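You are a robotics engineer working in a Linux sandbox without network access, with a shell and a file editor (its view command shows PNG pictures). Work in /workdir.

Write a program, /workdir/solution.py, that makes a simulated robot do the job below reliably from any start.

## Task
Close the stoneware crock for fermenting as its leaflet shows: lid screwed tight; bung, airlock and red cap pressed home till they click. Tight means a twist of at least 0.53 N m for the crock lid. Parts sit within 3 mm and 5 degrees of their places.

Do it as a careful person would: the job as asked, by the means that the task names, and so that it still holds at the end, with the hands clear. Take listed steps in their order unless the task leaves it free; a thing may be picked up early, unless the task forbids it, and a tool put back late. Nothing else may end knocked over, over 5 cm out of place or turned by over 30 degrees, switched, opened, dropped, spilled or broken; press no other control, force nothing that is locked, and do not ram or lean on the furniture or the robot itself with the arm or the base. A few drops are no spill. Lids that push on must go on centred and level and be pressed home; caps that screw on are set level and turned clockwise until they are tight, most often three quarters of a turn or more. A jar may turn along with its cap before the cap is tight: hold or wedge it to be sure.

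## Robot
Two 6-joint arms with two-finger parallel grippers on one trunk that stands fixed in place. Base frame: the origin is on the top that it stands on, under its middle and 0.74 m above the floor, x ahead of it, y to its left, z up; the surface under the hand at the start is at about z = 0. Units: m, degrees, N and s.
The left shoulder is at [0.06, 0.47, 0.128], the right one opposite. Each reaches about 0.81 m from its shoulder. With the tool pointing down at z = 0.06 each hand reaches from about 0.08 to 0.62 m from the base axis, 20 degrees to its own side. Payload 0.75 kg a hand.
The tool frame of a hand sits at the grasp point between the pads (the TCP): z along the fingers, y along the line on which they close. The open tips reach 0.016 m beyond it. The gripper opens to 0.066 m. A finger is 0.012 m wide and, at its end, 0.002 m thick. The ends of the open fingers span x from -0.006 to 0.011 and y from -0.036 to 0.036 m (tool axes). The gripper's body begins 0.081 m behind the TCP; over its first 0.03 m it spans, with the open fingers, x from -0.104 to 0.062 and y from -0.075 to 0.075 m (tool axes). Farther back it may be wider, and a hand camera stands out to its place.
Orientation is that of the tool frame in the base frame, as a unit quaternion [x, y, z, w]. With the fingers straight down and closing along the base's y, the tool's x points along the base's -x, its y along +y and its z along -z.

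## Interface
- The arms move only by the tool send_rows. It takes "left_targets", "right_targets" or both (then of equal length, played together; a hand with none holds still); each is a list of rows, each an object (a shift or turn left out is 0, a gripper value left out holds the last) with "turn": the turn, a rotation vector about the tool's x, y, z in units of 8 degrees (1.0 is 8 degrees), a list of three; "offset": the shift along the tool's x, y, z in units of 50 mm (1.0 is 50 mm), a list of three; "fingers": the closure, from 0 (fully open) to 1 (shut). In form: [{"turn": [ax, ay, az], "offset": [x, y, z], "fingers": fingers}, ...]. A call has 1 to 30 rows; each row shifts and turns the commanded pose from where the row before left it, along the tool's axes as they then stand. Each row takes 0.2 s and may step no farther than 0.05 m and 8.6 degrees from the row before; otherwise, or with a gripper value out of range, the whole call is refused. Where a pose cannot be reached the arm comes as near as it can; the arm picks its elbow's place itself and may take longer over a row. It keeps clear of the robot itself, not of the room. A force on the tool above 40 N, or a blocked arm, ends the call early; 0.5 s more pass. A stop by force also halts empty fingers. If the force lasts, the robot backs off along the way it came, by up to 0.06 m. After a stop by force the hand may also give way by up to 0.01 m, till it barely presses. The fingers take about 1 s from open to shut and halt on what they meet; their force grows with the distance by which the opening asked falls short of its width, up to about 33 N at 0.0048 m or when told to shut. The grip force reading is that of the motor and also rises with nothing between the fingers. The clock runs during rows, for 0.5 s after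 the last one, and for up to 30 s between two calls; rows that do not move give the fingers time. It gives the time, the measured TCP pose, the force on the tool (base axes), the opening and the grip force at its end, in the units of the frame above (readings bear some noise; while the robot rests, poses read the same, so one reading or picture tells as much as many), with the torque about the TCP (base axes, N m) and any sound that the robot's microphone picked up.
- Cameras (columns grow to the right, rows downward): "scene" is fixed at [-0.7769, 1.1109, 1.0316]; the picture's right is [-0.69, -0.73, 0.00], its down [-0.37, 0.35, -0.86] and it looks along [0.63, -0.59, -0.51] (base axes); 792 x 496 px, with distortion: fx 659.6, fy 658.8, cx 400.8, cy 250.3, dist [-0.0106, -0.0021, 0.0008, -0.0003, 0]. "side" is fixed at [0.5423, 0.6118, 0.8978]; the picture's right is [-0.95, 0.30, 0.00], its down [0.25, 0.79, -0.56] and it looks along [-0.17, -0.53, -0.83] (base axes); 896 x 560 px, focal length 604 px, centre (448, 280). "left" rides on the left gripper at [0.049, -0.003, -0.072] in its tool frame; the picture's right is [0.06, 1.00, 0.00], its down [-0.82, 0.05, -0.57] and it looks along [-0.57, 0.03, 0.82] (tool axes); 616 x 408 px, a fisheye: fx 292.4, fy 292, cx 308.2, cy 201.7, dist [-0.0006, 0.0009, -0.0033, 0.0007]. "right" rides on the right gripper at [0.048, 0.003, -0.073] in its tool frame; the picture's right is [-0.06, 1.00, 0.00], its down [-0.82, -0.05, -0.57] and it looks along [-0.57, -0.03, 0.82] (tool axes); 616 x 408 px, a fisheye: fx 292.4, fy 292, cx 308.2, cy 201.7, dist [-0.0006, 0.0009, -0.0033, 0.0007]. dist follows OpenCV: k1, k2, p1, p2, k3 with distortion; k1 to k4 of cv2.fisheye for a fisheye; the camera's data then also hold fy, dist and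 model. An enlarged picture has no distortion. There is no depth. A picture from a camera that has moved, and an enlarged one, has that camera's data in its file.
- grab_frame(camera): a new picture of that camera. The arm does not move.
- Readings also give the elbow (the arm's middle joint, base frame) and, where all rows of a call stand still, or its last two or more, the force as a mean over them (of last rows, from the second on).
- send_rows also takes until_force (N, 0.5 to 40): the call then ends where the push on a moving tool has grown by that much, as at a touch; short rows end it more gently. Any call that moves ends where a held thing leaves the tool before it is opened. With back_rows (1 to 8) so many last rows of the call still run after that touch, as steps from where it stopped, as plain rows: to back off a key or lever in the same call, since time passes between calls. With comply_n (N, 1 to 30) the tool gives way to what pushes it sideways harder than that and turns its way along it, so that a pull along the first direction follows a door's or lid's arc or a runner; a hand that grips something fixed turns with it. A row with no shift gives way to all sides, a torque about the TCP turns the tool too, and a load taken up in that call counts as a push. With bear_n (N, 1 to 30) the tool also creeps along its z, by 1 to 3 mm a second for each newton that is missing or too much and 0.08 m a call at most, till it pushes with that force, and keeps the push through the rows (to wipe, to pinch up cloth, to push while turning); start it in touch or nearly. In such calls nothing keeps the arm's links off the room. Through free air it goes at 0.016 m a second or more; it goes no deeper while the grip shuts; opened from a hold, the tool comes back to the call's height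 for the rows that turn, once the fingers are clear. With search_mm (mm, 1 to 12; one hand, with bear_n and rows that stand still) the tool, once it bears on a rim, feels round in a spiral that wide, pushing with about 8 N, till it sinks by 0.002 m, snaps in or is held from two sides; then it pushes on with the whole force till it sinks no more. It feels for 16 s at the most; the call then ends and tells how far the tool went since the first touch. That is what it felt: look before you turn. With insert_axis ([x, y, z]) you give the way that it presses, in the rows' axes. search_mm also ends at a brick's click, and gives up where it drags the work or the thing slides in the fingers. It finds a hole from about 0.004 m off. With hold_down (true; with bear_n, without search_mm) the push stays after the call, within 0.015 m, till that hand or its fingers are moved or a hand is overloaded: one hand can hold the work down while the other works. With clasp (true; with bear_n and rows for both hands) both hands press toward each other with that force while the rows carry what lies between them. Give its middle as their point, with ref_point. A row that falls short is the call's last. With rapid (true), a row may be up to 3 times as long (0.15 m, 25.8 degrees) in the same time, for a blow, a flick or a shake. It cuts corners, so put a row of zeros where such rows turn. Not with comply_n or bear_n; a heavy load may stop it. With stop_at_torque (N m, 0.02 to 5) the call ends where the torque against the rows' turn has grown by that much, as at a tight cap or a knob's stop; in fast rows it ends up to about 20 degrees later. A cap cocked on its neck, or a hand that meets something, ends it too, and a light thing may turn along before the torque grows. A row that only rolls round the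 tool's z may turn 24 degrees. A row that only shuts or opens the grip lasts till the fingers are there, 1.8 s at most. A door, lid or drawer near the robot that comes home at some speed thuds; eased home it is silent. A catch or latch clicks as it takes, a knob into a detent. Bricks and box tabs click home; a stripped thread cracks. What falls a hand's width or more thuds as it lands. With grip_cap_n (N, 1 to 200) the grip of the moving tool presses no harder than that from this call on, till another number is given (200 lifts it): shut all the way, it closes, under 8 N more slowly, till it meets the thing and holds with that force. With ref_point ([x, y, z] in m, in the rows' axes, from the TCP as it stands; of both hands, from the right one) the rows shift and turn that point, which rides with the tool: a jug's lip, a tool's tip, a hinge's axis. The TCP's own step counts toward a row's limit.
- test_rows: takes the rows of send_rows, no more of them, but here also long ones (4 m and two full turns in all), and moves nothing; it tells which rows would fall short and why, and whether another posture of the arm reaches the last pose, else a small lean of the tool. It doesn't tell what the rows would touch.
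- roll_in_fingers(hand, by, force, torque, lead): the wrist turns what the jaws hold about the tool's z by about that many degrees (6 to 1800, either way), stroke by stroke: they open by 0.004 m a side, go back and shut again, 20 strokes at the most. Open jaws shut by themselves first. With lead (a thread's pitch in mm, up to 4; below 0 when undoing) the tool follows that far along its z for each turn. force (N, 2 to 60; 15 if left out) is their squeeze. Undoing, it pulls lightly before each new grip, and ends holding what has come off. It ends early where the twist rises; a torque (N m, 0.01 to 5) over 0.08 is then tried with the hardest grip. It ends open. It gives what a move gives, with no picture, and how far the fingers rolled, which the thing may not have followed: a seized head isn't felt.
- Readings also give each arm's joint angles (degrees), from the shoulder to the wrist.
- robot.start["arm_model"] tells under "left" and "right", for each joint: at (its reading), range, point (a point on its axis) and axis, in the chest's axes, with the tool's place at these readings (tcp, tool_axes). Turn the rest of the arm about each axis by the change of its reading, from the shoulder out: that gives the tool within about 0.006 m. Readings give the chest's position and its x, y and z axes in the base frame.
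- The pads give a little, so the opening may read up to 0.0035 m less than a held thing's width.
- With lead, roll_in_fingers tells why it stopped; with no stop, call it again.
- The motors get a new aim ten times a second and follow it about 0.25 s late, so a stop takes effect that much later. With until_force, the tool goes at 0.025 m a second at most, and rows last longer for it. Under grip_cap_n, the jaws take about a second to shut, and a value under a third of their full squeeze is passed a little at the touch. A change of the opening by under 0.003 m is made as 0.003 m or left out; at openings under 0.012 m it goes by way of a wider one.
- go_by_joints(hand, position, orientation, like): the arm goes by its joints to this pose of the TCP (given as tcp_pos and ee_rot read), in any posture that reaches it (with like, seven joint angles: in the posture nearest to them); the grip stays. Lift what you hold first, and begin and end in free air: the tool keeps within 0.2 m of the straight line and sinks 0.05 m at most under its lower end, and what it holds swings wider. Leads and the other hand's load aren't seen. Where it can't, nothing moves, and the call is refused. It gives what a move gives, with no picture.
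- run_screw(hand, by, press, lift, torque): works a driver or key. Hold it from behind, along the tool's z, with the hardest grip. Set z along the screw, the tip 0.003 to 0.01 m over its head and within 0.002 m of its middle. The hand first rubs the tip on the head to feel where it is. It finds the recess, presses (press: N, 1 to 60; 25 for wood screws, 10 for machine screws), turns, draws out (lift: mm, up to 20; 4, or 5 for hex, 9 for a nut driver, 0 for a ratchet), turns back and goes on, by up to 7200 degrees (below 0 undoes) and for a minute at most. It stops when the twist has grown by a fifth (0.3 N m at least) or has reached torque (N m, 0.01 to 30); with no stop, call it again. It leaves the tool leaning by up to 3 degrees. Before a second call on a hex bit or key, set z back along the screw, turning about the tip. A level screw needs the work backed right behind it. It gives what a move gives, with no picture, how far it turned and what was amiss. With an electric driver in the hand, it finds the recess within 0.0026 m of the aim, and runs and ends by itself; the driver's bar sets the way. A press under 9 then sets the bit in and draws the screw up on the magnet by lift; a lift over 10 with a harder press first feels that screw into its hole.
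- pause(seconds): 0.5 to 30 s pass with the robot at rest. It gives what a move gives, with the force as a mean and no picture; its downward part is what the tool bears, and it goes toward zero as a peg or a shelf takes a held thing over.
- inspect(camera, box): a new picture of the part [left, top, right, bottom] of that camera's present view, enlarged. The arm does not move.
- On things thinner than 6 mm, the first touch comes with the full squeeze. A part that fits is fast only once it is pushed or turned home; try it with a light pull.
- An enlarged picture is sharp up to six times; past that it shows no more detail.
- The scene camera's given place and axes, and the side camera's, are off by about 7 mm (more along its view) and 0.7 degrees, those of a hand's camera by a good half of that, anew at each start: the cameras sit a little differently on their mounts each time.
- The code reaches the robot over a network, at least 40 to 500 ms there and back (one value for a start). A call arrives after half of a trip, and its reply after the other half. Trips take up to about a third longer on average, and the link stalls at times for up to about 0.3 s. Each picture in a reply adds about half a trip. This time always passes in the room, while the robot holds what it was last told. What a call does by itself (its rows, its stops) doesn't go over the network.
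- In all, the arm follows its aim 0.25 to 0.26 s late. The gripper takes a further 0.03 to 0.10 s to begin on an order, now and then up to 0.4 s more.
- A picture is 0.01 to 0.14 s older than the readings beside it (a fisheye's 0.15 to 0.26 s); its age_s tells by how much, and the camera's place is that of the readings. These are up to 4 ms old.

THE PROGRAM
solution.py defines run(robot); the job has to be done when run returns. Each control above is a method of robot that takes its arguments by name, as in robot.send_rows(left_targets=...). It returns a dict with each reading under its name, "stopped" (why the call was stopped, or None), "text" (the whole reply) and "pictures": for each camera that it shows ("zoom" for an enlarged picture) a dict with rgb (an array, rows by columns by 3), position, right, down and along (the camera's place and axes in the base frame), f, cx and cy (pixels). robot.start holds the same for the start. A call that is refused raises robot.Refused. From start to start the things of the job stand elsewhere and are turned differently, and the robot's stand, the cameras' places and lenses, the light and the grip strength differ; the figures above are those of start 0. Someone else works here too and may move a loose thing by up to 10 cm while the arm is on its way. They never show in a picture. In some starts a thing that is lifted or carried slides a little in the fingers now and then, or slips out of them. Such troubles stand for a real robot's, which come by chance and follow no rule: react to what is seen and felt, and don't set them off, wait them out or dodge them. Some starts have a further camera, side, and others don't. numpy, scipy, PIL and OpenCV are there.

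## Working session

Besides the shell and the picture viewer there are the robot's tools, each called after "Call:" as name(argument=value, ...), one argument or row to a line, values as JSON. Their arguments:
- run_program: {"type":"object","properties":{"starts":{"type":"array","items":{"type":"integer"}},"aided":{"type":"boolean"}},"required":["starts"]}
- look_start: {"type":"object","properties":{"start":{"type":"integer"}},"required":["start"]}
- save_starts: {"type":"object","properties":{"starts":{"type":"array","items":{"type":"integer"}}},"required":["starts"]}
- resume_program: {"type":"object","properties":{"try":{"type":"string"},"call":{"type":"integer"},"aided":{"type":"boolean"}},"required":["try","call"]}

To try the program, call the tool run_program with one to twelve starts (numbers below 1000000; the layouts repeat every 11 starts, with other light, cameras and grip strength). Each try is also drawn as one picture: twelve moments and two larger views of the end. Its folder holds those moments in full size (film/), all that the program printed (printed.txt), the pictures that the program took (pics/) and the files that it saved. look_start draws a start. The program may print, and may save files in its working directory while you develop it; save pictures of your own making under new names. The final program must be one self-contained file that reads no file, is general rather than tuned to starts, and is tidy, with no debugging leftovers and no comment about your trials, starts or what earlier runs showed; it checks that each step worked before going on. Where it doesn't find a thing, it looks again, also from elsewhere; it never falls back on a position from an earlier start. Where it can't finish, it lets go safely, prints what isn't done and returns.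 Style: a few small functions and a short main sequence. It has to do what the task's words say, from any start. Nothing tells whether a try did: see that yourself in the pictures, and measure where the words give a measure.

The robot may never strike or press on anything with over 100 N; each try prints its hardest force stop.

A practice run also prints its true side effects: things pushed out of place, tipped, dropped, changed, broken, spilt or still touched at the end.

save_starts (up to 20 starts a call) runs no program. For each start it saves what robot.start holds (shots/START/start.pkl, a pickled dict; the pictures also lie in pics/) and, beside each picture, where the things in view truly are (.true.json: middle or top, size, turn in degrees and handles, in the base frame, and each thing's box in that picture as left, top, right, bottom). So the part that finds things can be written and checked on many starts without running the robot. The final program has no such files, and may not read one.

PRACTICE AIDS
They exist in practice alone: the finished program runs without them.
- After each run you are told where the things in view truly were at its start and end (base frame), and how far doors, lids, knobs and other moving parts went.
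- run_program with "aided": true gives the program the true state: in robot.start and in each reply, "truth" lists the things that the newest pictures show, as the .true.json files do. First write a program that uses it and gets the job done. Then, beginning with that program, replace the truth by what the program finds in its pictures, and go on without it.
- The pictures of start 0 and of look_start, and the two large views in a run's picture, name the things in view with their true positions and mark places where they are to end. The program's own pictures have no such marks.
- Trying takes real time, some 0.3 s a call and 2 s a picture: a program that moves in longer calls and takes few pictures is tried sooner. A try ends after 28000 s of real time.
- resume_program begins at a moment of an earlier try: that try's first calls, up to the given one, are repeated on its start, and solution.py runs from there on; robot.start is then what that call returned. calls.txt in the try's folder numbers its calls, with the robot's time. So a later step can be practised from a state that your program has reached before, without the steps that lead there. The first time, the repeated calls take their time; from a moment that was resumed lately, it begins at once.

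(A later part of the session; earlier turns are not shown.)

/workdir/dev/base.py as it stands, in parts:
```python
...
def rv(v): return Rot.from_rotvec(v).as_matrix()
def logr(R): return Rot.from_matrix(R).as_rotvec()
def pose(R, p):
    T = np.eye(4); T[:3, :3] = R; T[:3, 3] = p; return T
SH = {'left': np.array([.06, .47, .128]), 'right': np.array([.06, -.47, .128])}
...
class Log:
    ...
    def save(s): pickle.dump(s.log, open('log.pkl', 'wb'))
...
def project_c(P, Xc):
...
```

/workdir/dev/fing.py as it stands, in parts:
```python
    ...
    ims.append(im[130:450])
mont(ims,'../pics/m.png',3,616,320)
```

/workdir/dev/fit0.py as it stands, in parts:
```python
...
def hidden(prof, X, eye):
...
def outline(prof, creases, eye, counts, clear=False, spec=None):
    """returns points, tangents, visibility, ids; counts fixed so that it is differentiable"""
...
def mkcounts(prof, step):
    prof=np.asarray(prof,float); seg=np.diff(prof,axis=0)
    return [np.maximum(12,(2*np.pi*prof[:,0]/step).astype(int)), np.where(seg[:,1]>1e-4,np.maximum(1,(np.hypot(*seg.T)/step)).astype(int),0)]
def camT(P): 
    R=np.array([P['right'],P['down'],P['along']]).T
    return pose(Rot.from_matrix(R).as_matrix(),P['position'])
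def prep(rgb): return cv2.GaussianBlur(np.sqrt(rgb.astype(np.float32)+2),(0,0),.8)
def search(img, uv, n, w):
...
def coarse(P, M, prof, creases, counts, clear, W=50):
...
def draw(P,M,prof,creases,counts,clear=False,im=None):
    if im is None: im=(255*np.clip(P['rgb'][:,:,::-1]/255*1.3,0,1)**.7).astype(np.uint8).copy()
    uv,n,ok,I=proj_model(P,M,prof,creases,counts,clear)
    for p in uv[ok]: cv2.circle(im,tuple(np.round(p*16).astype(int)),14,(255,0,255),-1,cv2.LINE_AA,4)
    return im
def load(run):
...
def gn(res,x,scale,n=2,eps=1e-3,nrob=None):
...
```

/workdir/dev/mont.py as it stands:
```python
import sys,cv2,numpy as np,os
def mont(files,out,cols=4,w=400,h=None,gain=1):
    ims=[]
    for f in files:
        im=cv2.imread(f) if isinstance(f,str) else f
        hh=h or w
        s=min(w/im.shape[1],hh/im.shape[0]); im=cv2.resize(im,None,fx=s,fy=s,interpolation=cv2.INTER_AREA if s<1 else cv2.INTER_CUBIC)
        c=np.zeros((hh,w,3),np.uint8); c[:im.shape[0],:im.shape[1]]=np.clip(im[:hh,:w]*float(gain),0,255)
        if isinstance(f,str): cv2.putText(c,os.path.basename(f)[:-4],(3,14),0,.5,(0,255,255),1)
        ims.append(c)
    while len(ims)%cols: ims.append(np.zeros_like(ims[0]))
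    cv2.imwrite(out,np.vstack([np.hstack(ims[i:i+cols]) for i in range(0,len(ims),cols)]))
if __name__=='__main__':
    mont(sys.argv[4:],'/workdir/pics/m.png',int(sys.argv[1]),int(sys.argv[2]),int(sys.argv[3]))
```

View /workdir/pics/m.png

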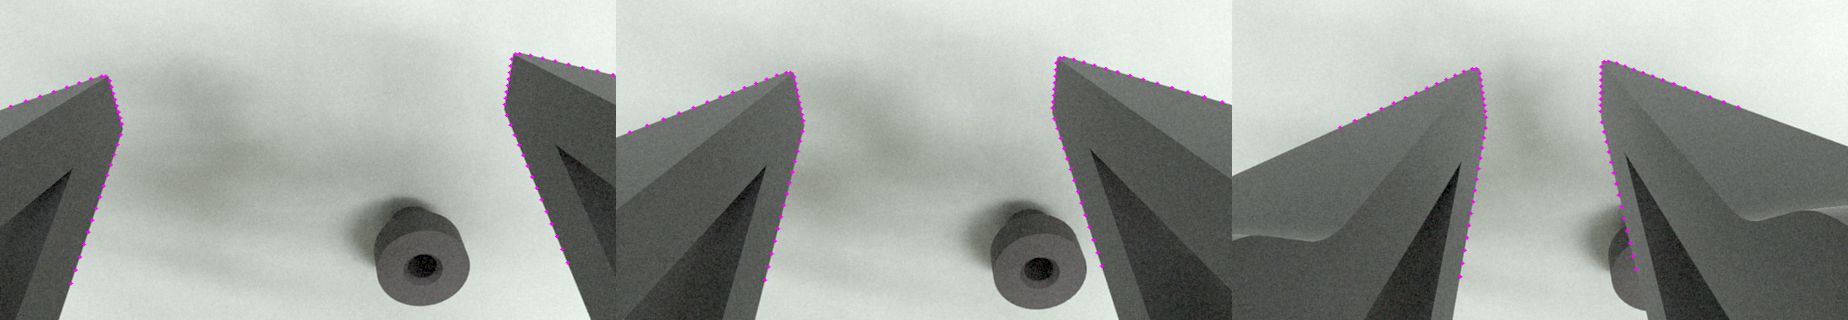

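```bash
cd /workdir/dev; cat > shapes0.py <<'E'
import numpy as np
SHP={
'rubber bung':([(0,0),(8.7,0),(10.1,5),(10.1,13.8),(14.7,13.8),(14.7,25.6),(6.2,25.6),(4.6,23.6),(4.6,1),(0,1)],[1,4,5]),
'airlock cap':([(0,0),(21,0),(21,12),(0,12)],[1,2]),
'airlock float':([(0,0),(11.4,0),(11.4,29.6),(11,30),(0,30)],[1,2]),
'crock lid':([(0,0),(59.5,0),(59.5,15.8),(58,19.7),(19.6,19.7),(19.6,43.4),(11.7,43.4),(10.4,41.9),(10.4,1),(0,1)],[1,3,5,7]),
'rubber seal':([(43.9,0),(53,0),(53,5.5),(43.9,5.5),(43.9,0)],[0,1,2,3]),
'glass weight':([(0,0),(37,0),(37,11),(35.5,13.5),(11,13.5),(11,32),(0,32)],[1,2]),
'stoneware crock':([(0,0),(55,0),(80,80),(77.5,100),(73,117),(64.3,130),(54,141.5),(54,157.3),(42,157.3),(42,162),(40.8,162),(40.8,100),(0,100)],[7,10]),
}
SHP={k:(np.array(p,float)/1000,c) for k,(p,c) in SHP.items()}
E
cat > cal.py <<'E'
from fit0 import *
from shapes0 import SHP
from mont import mont
NM,ms,g=pickle.load(open('fing.pkl','rb'))
IDX=[0,1,3,4,5,6]
def chain(model,q):
    T=np.eye(4);A=[];Pn=[]
    for j in IDX:
        a=np.array(model['axis'][j]);a=a/np.linalg.norm(a);p=np.array(model['point'][j])+[0,0,.128]
        A.append(T[:3,:3]@a);Pn.append(T[:3,:3]@p+T[:3,3])
        R=rv(a*np.radians(q[j]-model['at'][j]));T=T@pose(R,p-R@p)
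    return np.array(A),np.array(Pn),T@pose(np.array(model['tool_axes']).T,np.array(model['tcp'])+[0,0,.128])
def errT(A,Pn,dq):
    T=np.eye(4)
    for a,p,d in zip(A,Pn,dq):
        R=rv(a*np.radians(d));T=T@pose(R,p-R@p)
    return T
def scene_pts(P,C,TR):
    X=[];T=[];I=[]
    dark=cv2.dilate((cv2.blur(P['rgb'].max(2),(5,5))<P['thr']).astype(np.uint8),np.ones((7,7)))
    for i,(n,(prof,cre)) in enumerate(SHP.items()):
        o=np.array(TR[n]['centre'])*[1,1,0]+[0,0,.012*(n=='rubber seal')]
        cn=mkcounts(prof,min(prof[:,0].max()/6,.005))
        if n=='stoneware crock': cn[1][:5]=0
        x,t,nn,ii,ok=outline(prof,cre,C[:3,3]-o,cn); ok&=~hidden(prof,x+3e-4*nn,C[:3,3]-o); x=x+o
        if n!='stoneware crock':
            oc=np.array(TR['stoneware crock']['centre'])*[1,1,0]; ok&=~hidden(SHP['stoneware crock'][0]*[1.05,1],x-oc,C[:3,3]-oc)
        uv=project_c(P,(x-C[:3,3])@C[:3,:3]); ok&=(uv[:,0]>5)&(uv[:,0]<610)&(uv[:,1]>5)&(uv[:,1]<402)&(np.hypot(uv[:,0]-308,uv[:,1]-202)<300)
        u=np.clip(uv.astype(int),0,[615,407]); ok&=P['fm'][u[:,1],u[:,0]]==0
        X.append(x[ok]);T.append(t[ok]);I.append(np.full(ok.sum(),i))
    return np.concatenate(X),np.concatenate(T),np.concatenate(I)
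def mv(C,x): return pose(rv(np.radians(x[3:]))@C[:3,:3],C[:3,3]+x[:3]/1000)
def pj(P,C,X): return project_c(P,(X-C[:3,3])@C[:3,:3])
def nrm(P,C,X,T):
    uv=pj(P,C,X);t=pj(P,C,X+1e-4*T)-uv; return uv,t[:,::-1]*[1,-1]/np.linalg.norm(t,axis=1)[:,None]
def posefit(P,C,TR,W):
    X,T,I=scene_pts(P,C,TR)
    if len(X)<60: return None
    if W:
        img=P['img']; gx=cv2.Sobel(img,cv2.CV_32F,1,0)/8; gy=cv2.Sobel(img,cv2.CV_32F,0,1)/8
        D=np.stack([cv2.GaussianBlur(np.minimum(np.linalg.norm(gx*np.cos(a)+gy*np.sin(a),axis=2),.4),(0,0),1.8) for a in np.arange(8)*np.pi/8]); D=np.pad(D-.7*np.roll(D,4,0),((0,0),(W+40,W+40),(W+40,W+40)))
        best=(-9,C)
        for roll in np.arange(-6,6.1,1)*W/30:
            C2=pose(C[:3,:3]@rv([0,0,np.radians(roll)]),C[:3,3]); uv,n=nrm(P,C2,X,T); k=np.round(np.arctan2(n[:,1],n[:,0])/(np.pi/8)).astype(int)%8
            S=sum(D[kk,v+40:v+41+2*W,u+40:u+41+2*W] for (u,v),kk in zip(np.round(uv).astype(int),k)); dv,du=np.unravel_index(S.argmax(),S.shape)
            if S.max()>best[0]: best=(S.max(),pose(C2[:3,:3]@rv(np.array([dv-W,W-du,0])/292),C[:3,3]))
        C=best[1]
    for w in (6,5,4,3,3,2,2,1.5,1.5):
        if w in(6,3,2): X,T,I=scene_pts(P,C,TR)
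        if len(X)<60: return None
        uv,n=nrm(P,C,X,T);s,G=search(P['img'],uv,n,w);tg=uv+s[:,None]*n;wt=np.minimum(G/.25,1)
        x,r,H=gn(lambda x:np.r_[x/[20,20,20,3,3,3],((pj(P,mv(C,x),X)-tg)*n).sum(1)*wt],np.zeros(6),w/4,1,nrob=6);C=mv(C,x)
    return C,np.mean((abs(s)<.6)&(G>.1)),H,len(X)
if __name__=='__main__':
  out={};ims=[]
  for s in (1,4,8):
    V=load(f'../runs/006_start{s}'); 
    for h in SH:
        Ps=[P for k,P in V.items() if k.startswith(h+'cal')]; TR=Ps[0]['state']; TR={t['name']:t for t in pickle.load(open(f'../runs/006_start{s}/log.pkl','rb'))[0][2]['truth']}
        st=np.stack([P['rgb'].max(2) for P in Ps]); fm=cv2.dilate((np.percentile(st,85,axis=0)<.55*np.median(st[:,:150])).astype(np.uint8),np.ones((9,9)))
        m=ms[(s,h)]; Mt=pose(NM[h][:3,:3]@rv(np.radians(m[3:])),NM[h][:3,3]+m[:3]/1000)
        for P in Ps:
            P['fm']=fm;P['thr']=0;P['T']=camT(P)@np.linalg.inv(NM[h]);P['A'],P['Pn'],F=chain(P['state']['arm_model'][h],P['state'][h+'_joint angles']); P['fk']=F
        dq=np.zeros(6)
        for W in (30,10,6):
            for P in Ps: P['fit']=posefit(P,errT(P['A'],P['Pn'],dq)@P['T']@Mt,TR,W)
            good=[P for P in Ps if P['fit'] and P['fit'][1]>.6]
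            def res(x):
                o=[x*.01]
                for P in good:
                    C=errT(P['A'],P['Pn'],x)@P['T']@Mt; F=P['fit'][0]
                    o.append(np.r_[(C[:3,3]-F[:3,3])*1000/4,np.degrees(logr(C[:3,:3]@F[:3,:3].T))/.6])
                return np.concatenate(o)
            dq,r,_=gn(res,dq,2,3)
        r=r[6:].reshape(-1,6)*[4,4,4,.6,.6,.6]
        print(s,h,len(good),'dq',dq.round(2),'rms',np.sqrt((r**2).mean(0)).round(2),'fk',np.round(np.max([np.linalg.norm(P['fk'][:3,3]-P['T'][:3,3]) for P in Ps])*1000,1),np.round(np.median([P['fit'][1] for P in good]),2))
        out[s,h]=[dict(T=P['T'],A=P['A'],Pn=P['Pn'],C=P['fit'][0],H=P['fit'][2],Mt=Mt,q=P['state'][h+'_joint angles'],F=P['state'][h+'_wrist_force'],tq=P['state'][h+'_torque'],qual=P['fit'][1]) for P in good]
  pickle.dump(out,open('cal.pkl','wb'))
E
time python3 cal.py
```

```text
1 left 21 dq [ 2.71  0.2   0.35 -4.45 -2.15  2.29] rms [2.31 1.99 1.55 0.29 0.41 0.17] fk 1.6 0.65
1 right 20 dq [ 1.83 -0.26  0.6  -1.19 -1.98  0.67] rms [1.82 2.33 1.65 0.3  0.35 0.1 ] fk 1.3 0.69
4 left 20 dq [-0.61 -0.61  0.64  1.73 -0.74 -2.01] rms [1.43 1.35 1.04 0.18 0.22 0.1 ] fk 1.7 0.65
4 right 15 dq [-1.32 -0.22  0.2   2.16  0.73 -2.14] rms [1.14 1.02 0.63 0.15 0.1  0.07] fk 1.2 0.62
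8 left 18 dq [ 0.04  0.1   0.4   0.14 -0.74 -3.15] rms [2.09 1.34 1.23 0.25 0.32 0.19] fk 2.1 0.69
8 right 21 dq [-1.76 -0.31  0.26  3.64 -0.38 -2.09] rms [3.09 2.04 1.67 0.32 0.32 0.21] fk 1.3 0.68
real	1m6.382s
user	1m5.025s
sys	0m1.548s
```

```bash
cd /workdir/dev; cat > cal2.py <<'E'
from cal import *
import matplotlib; matplotlib.use('Agg'); import matplotlib.pyplot as plt
out=pickle.load(open('cal.pkl','rb'))
fig,ax=plt.subplots(3,6,figsize=(19,9))
for ci,(key,L) in enumerate(out.items()):
    D=[];Q=[];G=[];DQ=[]
    for o in L:
        def res(x):
            C=errT(o['A'],o['Pn'],x)@o['T']@o['Mt']; F=o['C']
            return np.r_[(C[:3,3]-F[:3,3])*1000/4,np.degrees(logr(C[:3,:3]@F[:3,:3].T))/.6]
        D.append(gn(res,np.zeros(6),100,3)[0]); Q.append(np.array(o['q'])[IDX])
        Pn=o['Pn'];A=o['A']; hand=o['T'][:3,3]-.11*o['T'][:3,2]-0.01*o['T'][:3,0]
        ms_=[(1,.8,(Pn[1]+Pn[2])/2),(2,.6,(Pn[2]+Pn[4])/2),(5,.8,hand)]
        G.append([sum(A[j]@np.cross(p-Pn[j],[0,0,-9.81*m]) for k,m,p in ms_ if k>=j) for j in range(6)])
    D=np.array(D);Q=np.array(Q);G=np.array(G); D0=D-np.median(D,0)
    for j in range(6):
        ax[0,j].plot(Q[:,j],D0[:,j],'.',color='C%d'%ci); ax[1,j].plot(G[:,j],D0[:,j],'.',color='C%d'%ci)
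        ax[2,j].plot(np.diff(Q[:,j]),D0[1:,j],'.',color='C%d'%ci)
for a in ax.ravel(): a.set_ylim(-1.3,1.3); a.grid()
plt.tight_layout(); plt.savefig('../pics/m.png',dpi=90)
E
python3 cal2.py
```

```text
Traceback (most recent call last):
  File "/workdir/dev/cal2.py", line 2, in <module>
    import matplotlib; matplotlib.use('Agg'); import matplotlib.pyplot as plt
    ^^^^^^^^^^^^^^^^^
ModuleNotFoundError: No module named 'matplotlib'
```

View /workdir/pics/m.png

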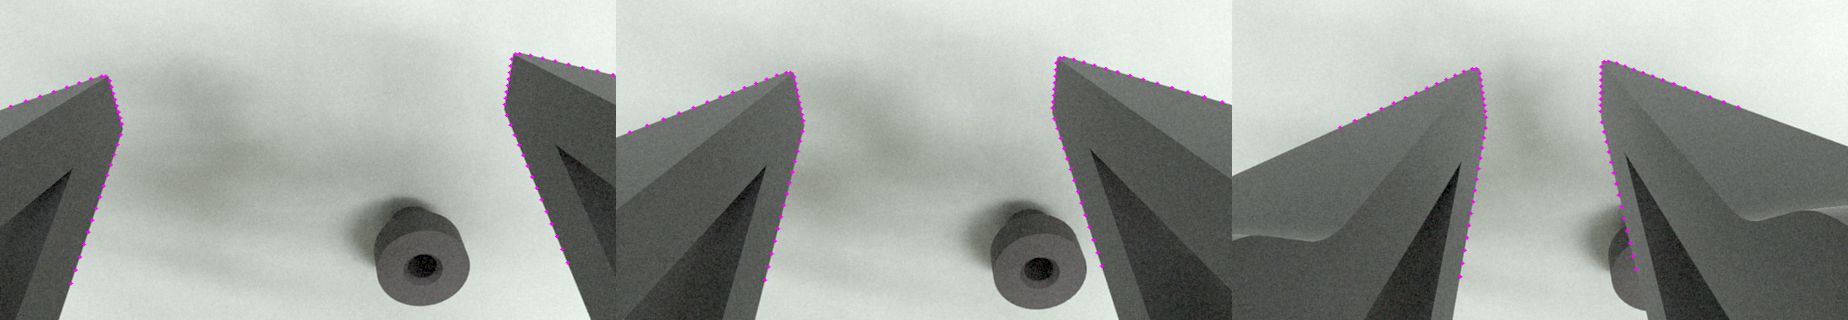

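```bash
cd /workdir/dev; cat >> mont.py <<'E'
def scatter(series,title,ylim=None,w=300,h=220,line=False):
    im=np.full((h,w,3),255,np.uint8); xs=np.concatenate([s[0] for s in series]); ys=np.concatenate([s[1] for s in series])
    x0,x1=xs.min(),xs.max()+1e-9; y0,y1=ylim or (ys.min(),ys.max()+1e-9)
    f=lambda x,y:(int(8+(x-x0)/(x1-x0)*(w-16)),int(h-14-(y-y0)/(y1-y0)*(h-30)))
    cv2.line(im,f(x0,0),f(x1,0),(200,200,200)); cv2.line(im,f(0,y0),f(0,y1),(200,200,200)); cv2.rectangle(im,(0,0),(w-1,h-1),(0,0,0))
    for (X,Y),c in zip(series,[(255,0,0),(0,0,255),(0,160,0),(200,0,200),(0,160,220),(0,0,0),(160,160,0)]*3):
        for x,y in zip(X,Y): cv2.circle(im,f(x,y),2,c,-1)
        if line: cv2.polylines(im,[np.array([f(x,y) for x,y in zip(X,Y)])],False,c)
    cv2.putText(im,f'{title} x {x0:.3g}..{x1:.3g} y {y0:.3g}..{y1:.3g}',(3,12),0,.38,(0,0,0)); return im
E
python3 - <<'E'
s=open('cal2.py').read()
s=s.replace("import matplotlib; matplotlib.use('Agg'); import matplotlib.pyplot as plt","from mont import scatter").replace("fig,ax=plt.subplots(3,6,figsize=(19,9))","S=[[] for _ in range(18)]")
s=s[:s.index("        ax[0,j]")]+"""        S[j].append((Q[:,j],D0[:,j])); S[6+j].append((G[:,j],D0[:,j])); S[12+j].append((np.diff(Q[:,j]),D0[1:,j]))
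mont([scatter(s,'qGd'[i//6]+str(i%6),(-1.3,1.3)) for i,s in enumerate(S)],'../pics/m.png',6,300,220)
"""
open('cal2.py','w').write(s)
E
python3 cal2.py
```

```text
(no output)
```

View /workdir/pics/m.png

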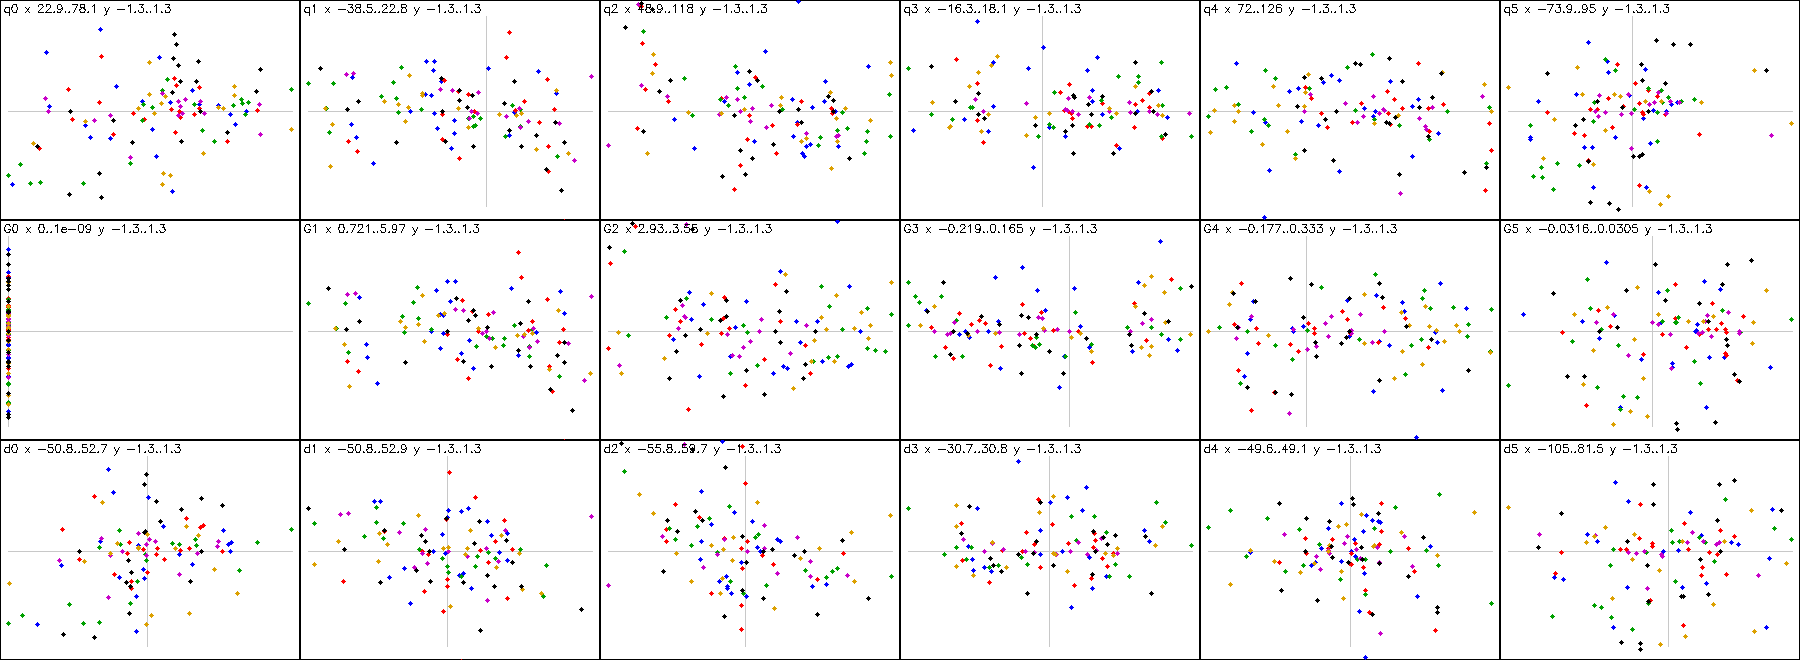

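```bash
cd /workdir/dev; cat > cal3.py <<'E'
from cal import *
out=pickle.load(open('cal.pkl','rb'))
np.set_printoptions(suppress=True,linewidth=200,precision=2)
def se(x): return pose(rv(np.radians(x[3:])),x[:3]/1000)
def grav(o):
    Pn=o['Pn'];A=o['A']; hand=o['T'][:3,3]-.11*o['T'][:3,2]-0.01*o['T'][:3,0]
    ms_=[(1,.8,(Pn[1]+Pn[2])/2),(2,.6,(Pn[2]+Pn[4])/2),(5,.8,hand)]
    return np.array([sum(A[j]@np.cross(p-Pn[j],[0,0,-9.81*m]) for k,m,p in ms_ if k>=j) for j in range(6)])
models={
'joint':(6,lambda o,x:errT(o['A'],o['Pn'],x)@o['T']@o['Mt']),
'tool+base':(12,lambda o,x:se(x[:6])@o['T']@se(x[6:])@o['Mt']),
'joint+tool':(12,lambda o,x:errT(o['A'],o['Pn'],x[:6])@o['T']@se(x[6:])@o['Mt']),
'joint+base':(12,lambda o,x:se(x[6:])@errT(o['A'],o['Pn'],x[:6])@o['T']@o['Mt']),
'joint+baset':(9,lambda o,x:se(np.r_[x[6:],0,0,0])@errT(o['A'],o['Pn'],x[:6])@o['T']@o['Mt']),
'joint+grav':(12,lambda o,x:errT(o['A'],o['Pn'],x[:6]+x[6:]*grav(o))@o['T']@o['Mt']),
'joint+gain':(12,lambda o,x:errT(o['A'],o['Pn'],x[:6]+x[6:]*(np.array(o['q'])[IDX]-[50,0,80,0,100,0])/50)@o['T']@o['Mt']),
'joint+both':(18,lambda o,x:se(x[12:])@errT(o['A'],o['Pn'],x[:6])@o['T']@se(x[6:12])@o['Mt']),
}
for key,L in out.items():
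    E=np.array([np.r_[(o['C']@np.linalg.inv(o['Mt']))[:3,3]*1000-o['T'][:3,3]*1000,np.degrees(logr((o['C']@np.linalg.inv(o['Mt']))[:3,:3]@o['T'][:3,:3].T))] for o in L])
    print(key,'mean',E.mean(0),'sd',E.std(0))
    for name,(n,f) in models.items():
        def res(x):
            o_=[x*.01]
            for o in L:
                C=f(o,x); F=o['C']; d=np.r_[(C[:3,3]-F[:3,3])*1000,np.degrees(logr(C[:3,:3]@F[:3,:3].T))]
                W=np.linalg.inv(np.linalg.inv(o['H'])*2+np.diag([.3,.3,.3,.04,.04,.04])**2)
                o_.append(np.linalg.cholesky(W).T@d)
            return np.concatenate(o_)
        x,r,_=gn(res,np.zeros(n),3,3,nrob=n); print('    %-12s'%name,'%.2f'%np.sqrt(np.mean(np.minimum(r[n:]**2,25))),x)
E
python3 cal3.py
```

```text
(1, 'left') mean [ 3.29 -5.59 -2.65  1.42 -4.26  0.11] sd [2.61 3.02 3.09 0.92 0.47 0.37]
    joint        2.54 [ 2.28  0.34  0.11 -4.07 -1.94  1.82]
    tool+base    3.81 [ 21.95   3.85 -28.16   1.79  -4.38  -0.62   0.83  -1.48  -1.11  -0.07  -0.33  -0.74]
    joint+tool   2.10 [  2.03   0.56  -0.52  -4.23  -1.37 -15.02  -0.06  -3.68   2.22  -0.22  -0.23 -16.6 ]
    joint+base   1.36 [ 2.02  0.77 -0.69 -4.14 -1.45  0.99 -0.11 -3.85 -4.02 -0.01 -0.45  0.63]
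    joint+baset  1.54 [ 1.4   0.54 -0.68 -4.38 -1.49  0.96 -7.28 -3.79 -3.38]
    joint+grav   2.46 [ 2.33  0.21  0.31 -4.14 -2.02  1.89  0.    0.03 -0.05 -0.49  0.57 -2.87]
    joint+gain   2.46 [ 2.34  0.36  0.11 -4.13 -1.97  1.9  -0.06  0.22  0.11  0.23 -0.28  0.05]
    joint+both   1.33 [ 2.03  0.73 -0.76 -4.16 -1.34  2.07  0.23  0.08  0.5  -0.04 -0.16  1.1  -0.32 -4.01 -4.14  0.09 -0.34  0.68]
(1, 'right') mean [-3.75  7.55 -2.25  0.48 -1.88  0.77] sd [1.68 1.98 1.67 0.25 0.37 0.3 ]
    joint        2.38 [ 1.58 -0.15  0.49 -1.01 -1.89  0.39]
    tool+base    3.00 [  2.77   8.59 -12.6    0.15  -1.41   0.2    0.95   0.23  -4.57   0.28  -0.59  -0.58]
    joint+tool   1.75 [  1.14   0.33   0.08  -1.03  -1.84  23.36   3.91   3.5   -0.18   0.14  -0.22 -23.33]
    joint+base   1.01 [ 1.41  0.66 -0.39 -0.93 -1.9  -0.65 -0.3   0.17 -1.84 -0.24 -0.3  -0.97]
    joint+baset  1.20 [ 0.55  0.73 -0.35 -1.24 -1.99 -0.65 -9.9   0.02  1.02]
    joint+grav   2.15 [ 1.53 -1.09  1.84 -0.93 -2.09  0.35  0.    0.14 -0.3   1.03  0.94 -3.03]
    joint+gain   2.18 [ 1.51 -0.45  0.85 -0.94 -2.01  0.31  0.16  0.5  -0.11 -0.54 -0.27  0.09]
    joint+both   0.97 [ 1.4   0.59 -0.37 -0.97 -1.85 -7.04 -0.41  0.55 -0.83 -0.01 -0.05  6.42 -0.23 -0.33 -2.94 -0.28 -0.27 -0.92]
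(4, 'left') mean [-1.77 -0.17  0.38 -1.58  0.71 -1.56] sd [1.14 0.78 1.01 0.34 0.56 0.16]
    joint        1.45 [-0.51 -0.67  0.68  1.64 -0.76 -1.9 ]
    tool+base    2.85 [ -8.23 -10.02  10.49  -1.52   1.21  -0.01   2.3    1.55  -0.05  -0.22  -0.24   1.66]
    joint+tool   1.17 [ -0.43  -0.25   0.23   1.51  -0.52 -14.15   1.79   0.1    0.1    0.14  -0.31 -12.3 ]
    joint+base   0.81 [-0.06  0.29 -0.28  1.37 -0.4  -1.82  0.39  0.62  2.4  -0.56  0.11  0.31]
    joint+baset  1.19 [-0.46 -0.33  0.02  1.63 -0.51 -1.84 -0.99  1.95 -1.88]
    joint+grav   1.35 [-0.49 -0.88  1.33  1.63 -0.83 -1.89  0.    0.04 -0.17  0.27  0.21 -2.32]
    joint+gain   1.32 [-0.49 -0.62  0.64  1.62 -0.74 -1.88  0.05  0.5   0.28 -0.15  0.09 -0.01]
    joint+both   0.75 [-0.05  0.19 -0.28  1.36 -0.39  0.96 -0.04 -0.1   0.43  0.03 -0.15  2.77  0.1   1.47  1.87 -0.36  0.21  0.29]
(4, 'right') mean [-1.1  -3.08  1.2   1.    2.06  1.26] sd [1.31 1.77 0.95 0.44 0.37 0.22]
    joint        1.28 [-1.23 -0.27  0.24  2.1   0.73 -2.05]
    tool+base    2.91 [-7.79  1.   13.66  0.4   1.89 -0.79 -1.12 -0.26  3.08 -0.34 -0.09 -2.11]
    joint+tool   1.12 [ -1.01  -0.32   0.04   2.     0.85 -10.45  -0.18  -1.43   1.15  -0.17   0.06   8.61]
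    joint+base   1.01 [-0.87 -0.37 -0.1   2.02  0.97 -1.53  0.33 -1.59 -1.1   0.03  0.25  0.15]
    joint+baset  1.07 [-0.77 -0.27 -0.15  2.19  1.04 -1.53  2.78 -1.71 -2.09]
    joint+grav   1.25 [-1.23 -0.28  0.54  2.11  0.7  -2.02  0.   -0.   -0.09  0.18  0.16 -5.64]
    joint+gain   1.23 [-1.22 -0.26  0.24  2.1   0.74 -2.04 -0.06 -0.28 -0.29 -0.01 -0.31 -0.03]
    joint+both   0.92 [-0.82 -0.39 -0.09  1.92  0.94  0.7  -0.86  0.52  1.3  -0.09  0.02 -2.23  0.43 -2.4   0.24  0.01  0.27  0.12]
(8, 'left') mean [ 0.65 -1.66 -2.46 -0.01 -0.29 -3.1 ] sd [1.67 1.16 1.04 0.43 0.75 0.29]
    joint        1.36 [ 0.12  0.06  0.44  0.07 -0.77 -3.03]
    tool+base    1.68 [ 0.63 -2.58 -4.17 -0.22 -0.18 -0.14  0.15  0.15 -1.75  0.1   0.02  3.04]
    joint+tool   1.29 [ 0.14  0.07  0.5   0.02 -0.88 10.84 -0.22 -0.17 -0.47  0.07  0.07 13.86]
    joint+base   1.34 [ 0.08  0.31  0.48  0.06 -0.86 -3.09 -0.12 -0.48  1.62 -0.18 -0.14  0.03]
    joint+baset  1.35 [ 0.05  0.1   0.5   0.06 -0.87 -3.09 -0.64 -0.09  0.54]
    joint+grav   1.36 [ 0.12  0.05  0.51  0.07 -0.77 -3.03  0.    0.   -0.03 -0.05  0.07  2.37]
    joint+gain   1.35 [ 0.12  0.06  0.44  0.07 -0.78 -3.04 -0.    0.09  0.06  0.02  0.03 -0.02]
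    joint+both   1.25 [ 0.04  0.41  0.53  0.05 -0.91 13.95 -0.28 -0.12 -0.46  0.09  0.1  16.96 -0.08 -0.43  1.85 -0.28 -0.28 -0.1 ]
(8, 'right') mean [-0.73  0.67  1.31  2.68  2.46  1.02] sd [1.73 1.58 2.24 0.66 0.59 0.4 ]
    joint        1.61 [-1.27 -0.58  0.47  3.25 -0.54 -1.53]
    tool+base    3.39 [-13.95  11.44  17.17   1.49   2.62  -0.18   2.42  -1.7   -1.7   -0.54  -1.04  -1.3 ]
    joint+tool   1.41 [ -1.08  -0.36   0.35   3.12  -0.5  -12.7    1.24  -1.45  -0.43  -0.3   -0.23  11.24]
    joint+base   1.18 [-0.8   0.01  0.33  3.07 -0.79 -1.3   0.33 -1.71  5.4   0.47  0.3  -0.07]
    joint+baset  1.37 [-0.97 -0.32  0.32  3.39 -0.68 -1.26  1.41 -3.    0.62]
    joint+grav   1.54 [-1.27 -0.77  1.1   3.26 -0.6  -1.54  0.    0.03 -0.17  0.44  0.09  0.81]
    joint+gain   1.50 [-1.27 -0.65  0.56  3.25 -0.58 -1.53  0.2   0.05 -0.09 -0.19 -0.04  0.07]
    joint+both   1.12 [ -0.75  -0.12   0.32   3.04  -0.76 -12.38  -0.51   0.55   0.22  -0.02  -0.09  11.12   0.47  -2.85   4.7    0.32   0.42  -0.07]
```

```bash
cd /workdir/dev; cat > geo2.py <<'E'
from cal import *
import cal
# collect views with camera poses
views=[]
out=pickle.load(open('cal.pkl','rb'))
for s in (1,4,8):
    V=load(f'../runs/006_start{s}'); TR={t['name']:t for t in pickle.load(open(f'../runs/006_start{s}/log.pkl','rb'))[0][2]['truth']}
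    for h in SH:
        Ps=[P for k,P in V.items() if k.startswith(h+'cal')]
        st=np.stack([P['rgb'].max(2) for P in Ps]); fm=cv2.dilate((np.percentile(st,85,axis=0)<.55*np.median(st[:,:150])).astype(np.uint8),np.ones((9,9)))
        for P in Ps:
            T=camT(P)@np.linalg.inv(NM[h])
            for o in out[s,h]:
                if np.allclose(o['T'],T): P['fm']=fm; views.append((P,o['C'],TR))
# edge evidence for the crock in (r,z): silhouettes and circles
r=np.arange(30,90,.25); z=np.arange(0,170,.25); acc=np.zeros((len(z),len(r))); cnt=acc+1e-9
RR,ZZ=np.meshgrid(r/1000,z/1000)
def samp(P,C,X):
    uv=pj(P,C,X.reshape(-1,3)).reshape(*X.shape[:2],2).astype(np.float32)
    ok=cv2.remap(1-np.minimum(P['fm'],1),uv[...,0],uv[...,1],cv2.INTER_NEAREST)>0
    return cv2.remap(P['rgb'].astype(np.float32),uv[...,0],uv[...,1],cv2.INTER_LINEAR),ok
ims=[]
for P,C,TR in views:
    o=np.array(TR['stoneware crock']['centre'])*[1,1,0]; e=C[:3,3]-o; az=np.arctan2(e[1],e[0]); rho=np.hypot(*e[:2])
    if rho<.17: continue
    for sg in (1,-1):
        a=az+sg*np.arccos(np.clip(RR/rho,-1,1))
        X=o+np.stack([RR*np.cos(a),RR*np.sin(a),ZZ],-1); im,ok=samp(P,C,X)
        if ok.mean()>.95: ims.append((np.degrees(np.arctan2(e[2]-.08,rho)),im))
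print(sorted(int(a) for a,_ in ims))
pickle.dump([({k:v for k,v in P.items() if k not in('state','img')},C,TR) for P,C,TR in views],open('views.pkl','wb'))
ims.sort(key=lambda t:t[0])
mont([np.clip(im[::-1,:,::-1]*1.3,0,255).astype(np.uint8) for a,im in ims[:6]],'../pics/m.png',6,240,680)
E
python3 geo2.py; cd ../runs/006_start1; python3 ../../dev/mont.py 3 616 408 leftcal0[2358]_f.png rightcal0[14]_f.png; cp ../../pics/m.png ../../pics/m2.png
```

```text
[26, 26, 28, 29, 29, 30, 30, 30, 30, 32, 32, 32, 32, 32, 32, 33, 33, 33, 34, 35, 35, 35, 35, 35, 36, 36, 36, 37, 37, 37, 38, 38, 38, 38, 38, 39, 40, 40, 40, 41, 41, 42, 42, 42, 42, 42, 43, 43, 43, 43, 43, 43, 44, 44, 44, 44, 44, 44, 45, 45, 45, 45, 45, 45, 45, 45, 45, 45, 46, 46, 46, 46, 46, 46, 47, 47, 47, 47, 47, 47, 47, 48, 48, 48, 48, 48, 48, 48, 48, 48, 49, 49, 51, 51, 51, 51, 52, 52, 53, 53, 53, 54, 54, 54, 55, 55, 56, 56, 56, 57, 57, 59, 59]
```

View /workdir/pics/m2.png

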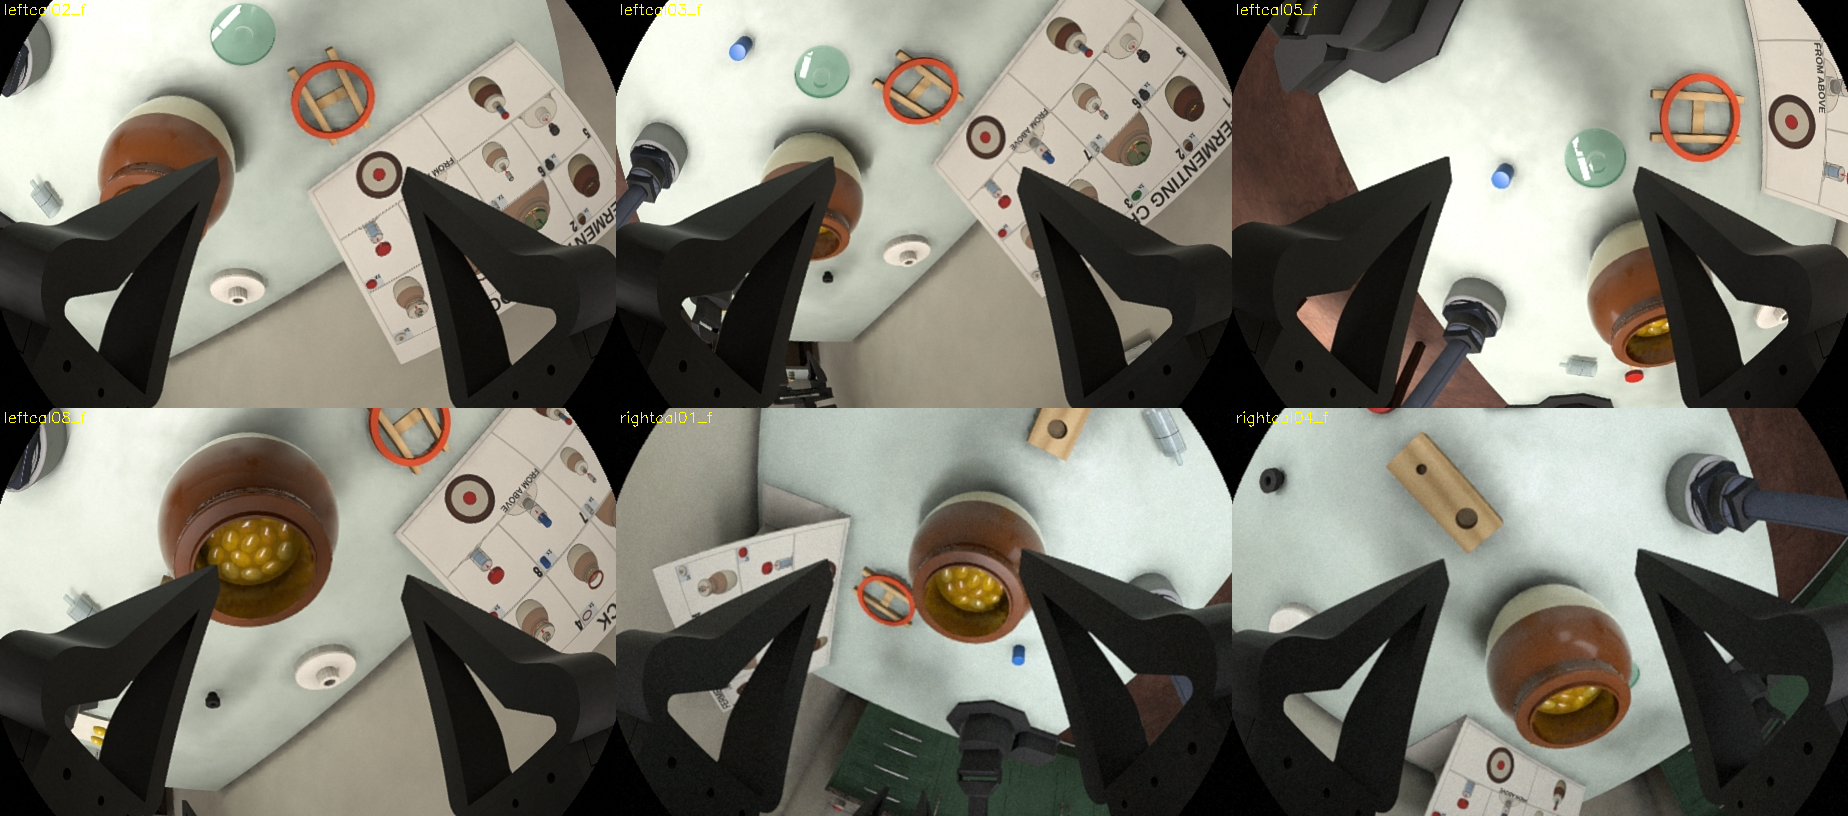

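```bash
cd /workdir/dev; cat > geo3.py <<'E'
from cal import *
from scipy.interpolate import CubicSpline
np.set_printoptions(suppress=True,linewidth=200,precision=2)
def crock(r0,r1,r2,r3,r4,r5,gl,a,n,c,d,e,f,r,H):
    S=CubicSpline([0,30,60,90,115,135],[r0,r1,r2,r3,r4,r5]); zs=list(np.linspace(0,gl,9))+list(np.linspace(gl,135,9)[1:])
    return [(0,0)]+[(float(S(z)),z) for z in zs]+[(n,a),(n,d-1),(c,d),(e,d),(f,H),(r,H),(r,100),(0,100)]
G={
'rubber bung':(dict(a=8.6,b=10,c=5,d=13.7,R=14.6,H=25.5,e=6.2,f=4.6,g=23.5),lambda a,b,c,d,R,H,e,f,g:[(0,0),(a,0),(b,c),(b,d),(R,d),(R,H),(e,H),(f,g),(f,1),(0,1)],[1,4,5,6,7],'bung'),
'airlock cap':(dict(R=21,H=12),lambda R,H:[(0,0),(R,0),(R,H),(0,H)],[1,2],'cap'),
'airlock float':(dict(R=11.4,H=29.7),lambda R,H:[(0,0),(R,0),(R,H),(0,H)],[1,2],'float'),
'crock lid':(dict(R=59.5,a=15.8,b=58,c=19.7,k=19.6,H=43.4,e=11.7,f=10.4,g=41.9),lambda R,a,b,c,k,H,e,f,g:[(0,0),(R,0),(R,a),(b,c),(k,c),(k,H),(e,H),(f,g),(f,1),(0,1)],[1,2,3,5,6,7],'lid'),
'rubber seal':(dict(R=53,r=44,H=5.5),lambda R,r,H:[(r,0),(R,0),(R,H),(r,H),(r,0)],[0,1,2,3],'seal'),
'glass weight':(dict(R=37,a=11,b=35.5,c=13.5,k=11,H=32),lambda R,a,b,c,k,H:[(0,0),(R,0),(R,a),(b,c),(k,c),(k,H),(0,H)],[1,2,5],'weight'),
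'stoneware crock':(dict(r0=58,r1=73,r2=79.5,r3=79,r4=72.5,r5=59.5,gl=76,a=140,n=54,c=53.5,d=157.3,e=42.8,f=42.3,r=40.3,H=162),crock,[1,9,18,20,22,23],'crock'),
}
names=list(G); off=np.cumsum([0]+[len(G[n][0]) for n in names]); g0=np.concatenate([list(G[n][0].values()) for n in names]).astype(float); g=g0.copy()
import os
if os.path.exists('g.npy') and len(sys.argv)>1: g=np.load('g.npy')
prof=lambda i,g:np.array(G[names[i]][1](*g[off[i]:off[i+1]]),float)/1000
views=[[P,C,{n:np.array(TR[n]['centre'])*[1,1,0]+[0,0,.012*(n=='rubber seal')] for n in names}] for P,C,TR in pickle.load(open('views.pkl','rb'))]
for v in views: v[0]['img']=prep(v[0]['rgb'])
V=load('../runs/005_start0'); nz=len(views)
for k,P in V.items():
    for i,n in enumerate(names):
        if k.startswith(G[n][3]) and k[-1]=='z' and k!='crock3z':
            t=P['truth'][n]; w=np.radians({'right':[-1.8,-2.2,0],'left':[2.6,-.8,0]}[P['hand']] if k!='crock2z' else [1.3,-2.5,0])
            o=np.array(t['centre'])*[1,1,0]+[0,0,.012*(n=='rubber seal')]; top=np.array([0,0,t['size'][2]])
            M=np.linalg.inv(camT(P))@pose(rv(w),o+top-rv(w)@top); pr=prof(i,g); M=coarse(P,M,pr,G[n][2],mkcounts(pr,pr[:,0].max()/15),False,110)
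            P['fm']=np.zeros((616,616),np.uint8); views.append([P,pose(np.eye(3),o)@np.linalg.inv(M),{n:o}])
cnt=[mkcounts(prof(i,g0),min(prof(i,g0)[:,0].max()/8,.004)) for i in range(len(names))]
def pts(i,g,C,o): 
    x,t,nn,ii,ok=outline(prof(i,g),G[names[i]][2],C[:3,3]-o,cnt[i]); return x+o,t,nn,ok
for it,w in enumerate([5,4,3,3,2.5,2,2,1.5,1.5]):
    HH=np.eye(len(g))*(.3 if it>1 else 30); bb=HH@(g0-g)*(it>1); rs=[]; back=[]
    for vi,v in enumerate(views):
        P,C,O=v; JP=[];JG=[];R=[];WT=[]; ww=w*(1 if vi<nz else 1.7)
        for i,n in enumerate(names):
            if n not in O: continue
            o=O[n]; X,T,N,ok=pts(i,g,C,o); ok&=~hidden(prof(i,g),X-o+2e-4*N,C[:3,3]-o)
            if n!='stoneware crock' and vi<nz: oc=O['stoneware crock']; ok&=~hidden(prof(6,g)*[1.05,1],X-oc,C[:3,3]-oc)
            uv,nv=nrm(P,C,X,T); Hh,Ww=P['fm'].shape; u=np.clip(uv.astype(int),0,[Ww-1,Hh-1]); ok&=(P['fm'][u[:,1],u[:,0]]==0)&(uv.min(1)>6)&(uv[:,0]<Ww-6)&(uv[:,1]<Hh-6)
            if vi<nz: ok&=np.hypot(*(uv-[308,202]).T)<290
            if ok.sum()<8: continue
            X,uv,nv=X[ok],uv[ok],nv[ok]; s,Gm=search(P['img'],uv,nv,ww)
            R.append(s); WT.append(np.minimum(Gm/.2,1)**2*(1 if vi<nz else 6))
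            JP.append(np.array([((pj(P,mv(C,e*.01),X)-uv)*nv).sum(1)/.01 for e in np.eye(6)]).T)
            J=np.zeros((len(s),len(g)))
            for j in range(off[i],off[i+1]):
                g2=g.copy(); g2[j]+=.01; J[:,j]=((pj(P,C,pts(i,g2,C,o)[0][ok])-uv)*nv).sum(1)/.01
            JG.append(J)
        JP,JG,R,WT=map(np.concatenate,(JP,JG,R,WT)); d=np.zeros(6)
        for _ in range(4):
            wt=WT/(1+((R-JP@d)/(ww/4))**2); A=JP.T@(JP*wt[:,None])+np.eye(6)*.01; d=np.linalg.solve(A,JP.T@(wt*R))
        B=JP.T@(JG*wt[:,None]); HH+=JG.T@(JG*wt[:,None])-B.T@np.linalg.solve(A,B); bb+=JG.T@(wt*(R-JP@d)); back.append((d,np.linalg.solve(A,B))); rs.append(np.median(abs(R)))
    dg=np.linalg.solve(HH,bb); g=g+dg
    for v,(d,K) in zip(views,back): v[1]=mv(v[1],d-K@dg)
    print(it,np.median(rs[:nz]),np.median(rs[nz:]))
np.save('g.npy',g)
for i,n in enumerate(names): print(n,dict(zip(G[n][0],np.round(g[off[i]:off[i+1]],2).tolist())))
ims=[]
for P,C,O in [v for v in views[nz:] if 'stoneware crock' in v[2]]+[views[5],views[22],views[45]]:
    n='stoneware crock'; im=draw(P,np.linalg.inv(C)@pose(np.eye(3),O[n]),prof(6,g),G[n][2],cnt[6])
    if P.get('model')=='fisheye': c=pj(P,C,(O[n]+[0,0,.09])[None])[0].astype(int); im=cv2.getRectSubPix(im,(240,240),tuple(map(float,c)))
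    ims.append(im[::-1,::-1])
mont(ims,'../pics/m.png',3,500,500)
E
time python3 geo3.py
```

```text
0 0.5319306645542383 1.8448940441012383
1 0.41646019369363785 0.8471431583166122
2 0.3827718421816826 0.4734279990196226
3 0.3706200569868088 0.4604734748601915
4 0.36284931004047394 0.4222816899418831
5 0.3586554527282715 0.3819514742121104
6 0.3511012941598892 0.3295831367373463
7 0.35295523703098297 0.33838483691215515
8 0.34694718569517136 0.30548445135354996
rubber bung {'a': 8.53, 'b': 9.99, 'c': 4.91, 'd': 13.56, 'R': 14.54, 'H': 25.24, 'e': 6.16, 'f': 4.6, 'g': 23.29}
airlock cap {'R': 20.37, 'H': 11.58}
airlock float {'R': 11.02, 'H': 28.49}
crock lid {'R': 60.28, 'a': 16.01, 'b': 58.85, 'c': 20.03, 'k': 19.93, 'H': 44.01, 'e': 11.61, 'f': 10.53, 'g': 42.54}
rubber seal {'R': 53.87, 'r': 44.65, 'H': 5.11}
glass weight {'R': 36.76, 'a': 11.42, 'b': 34.83, 'c': 14.28, 'k': 10.81, 'H': 31.47}
stoneware crock {'r0': 56.37, 'r1': 73.02, 'r2': 79.13, 'r3': 78.39, 'r4': 73.18, 'r5': 59.55, 'gl': 69.57, 'a': 140.05, 'n': 54.48, 'c': 54.34, 'd': 156.85, 'e': 40.82, 'f': 40.98, 'r': 40.97, 'H': 161.27}
real	1m17.985s
user	2m27.725s
sys	0m0.659s
```

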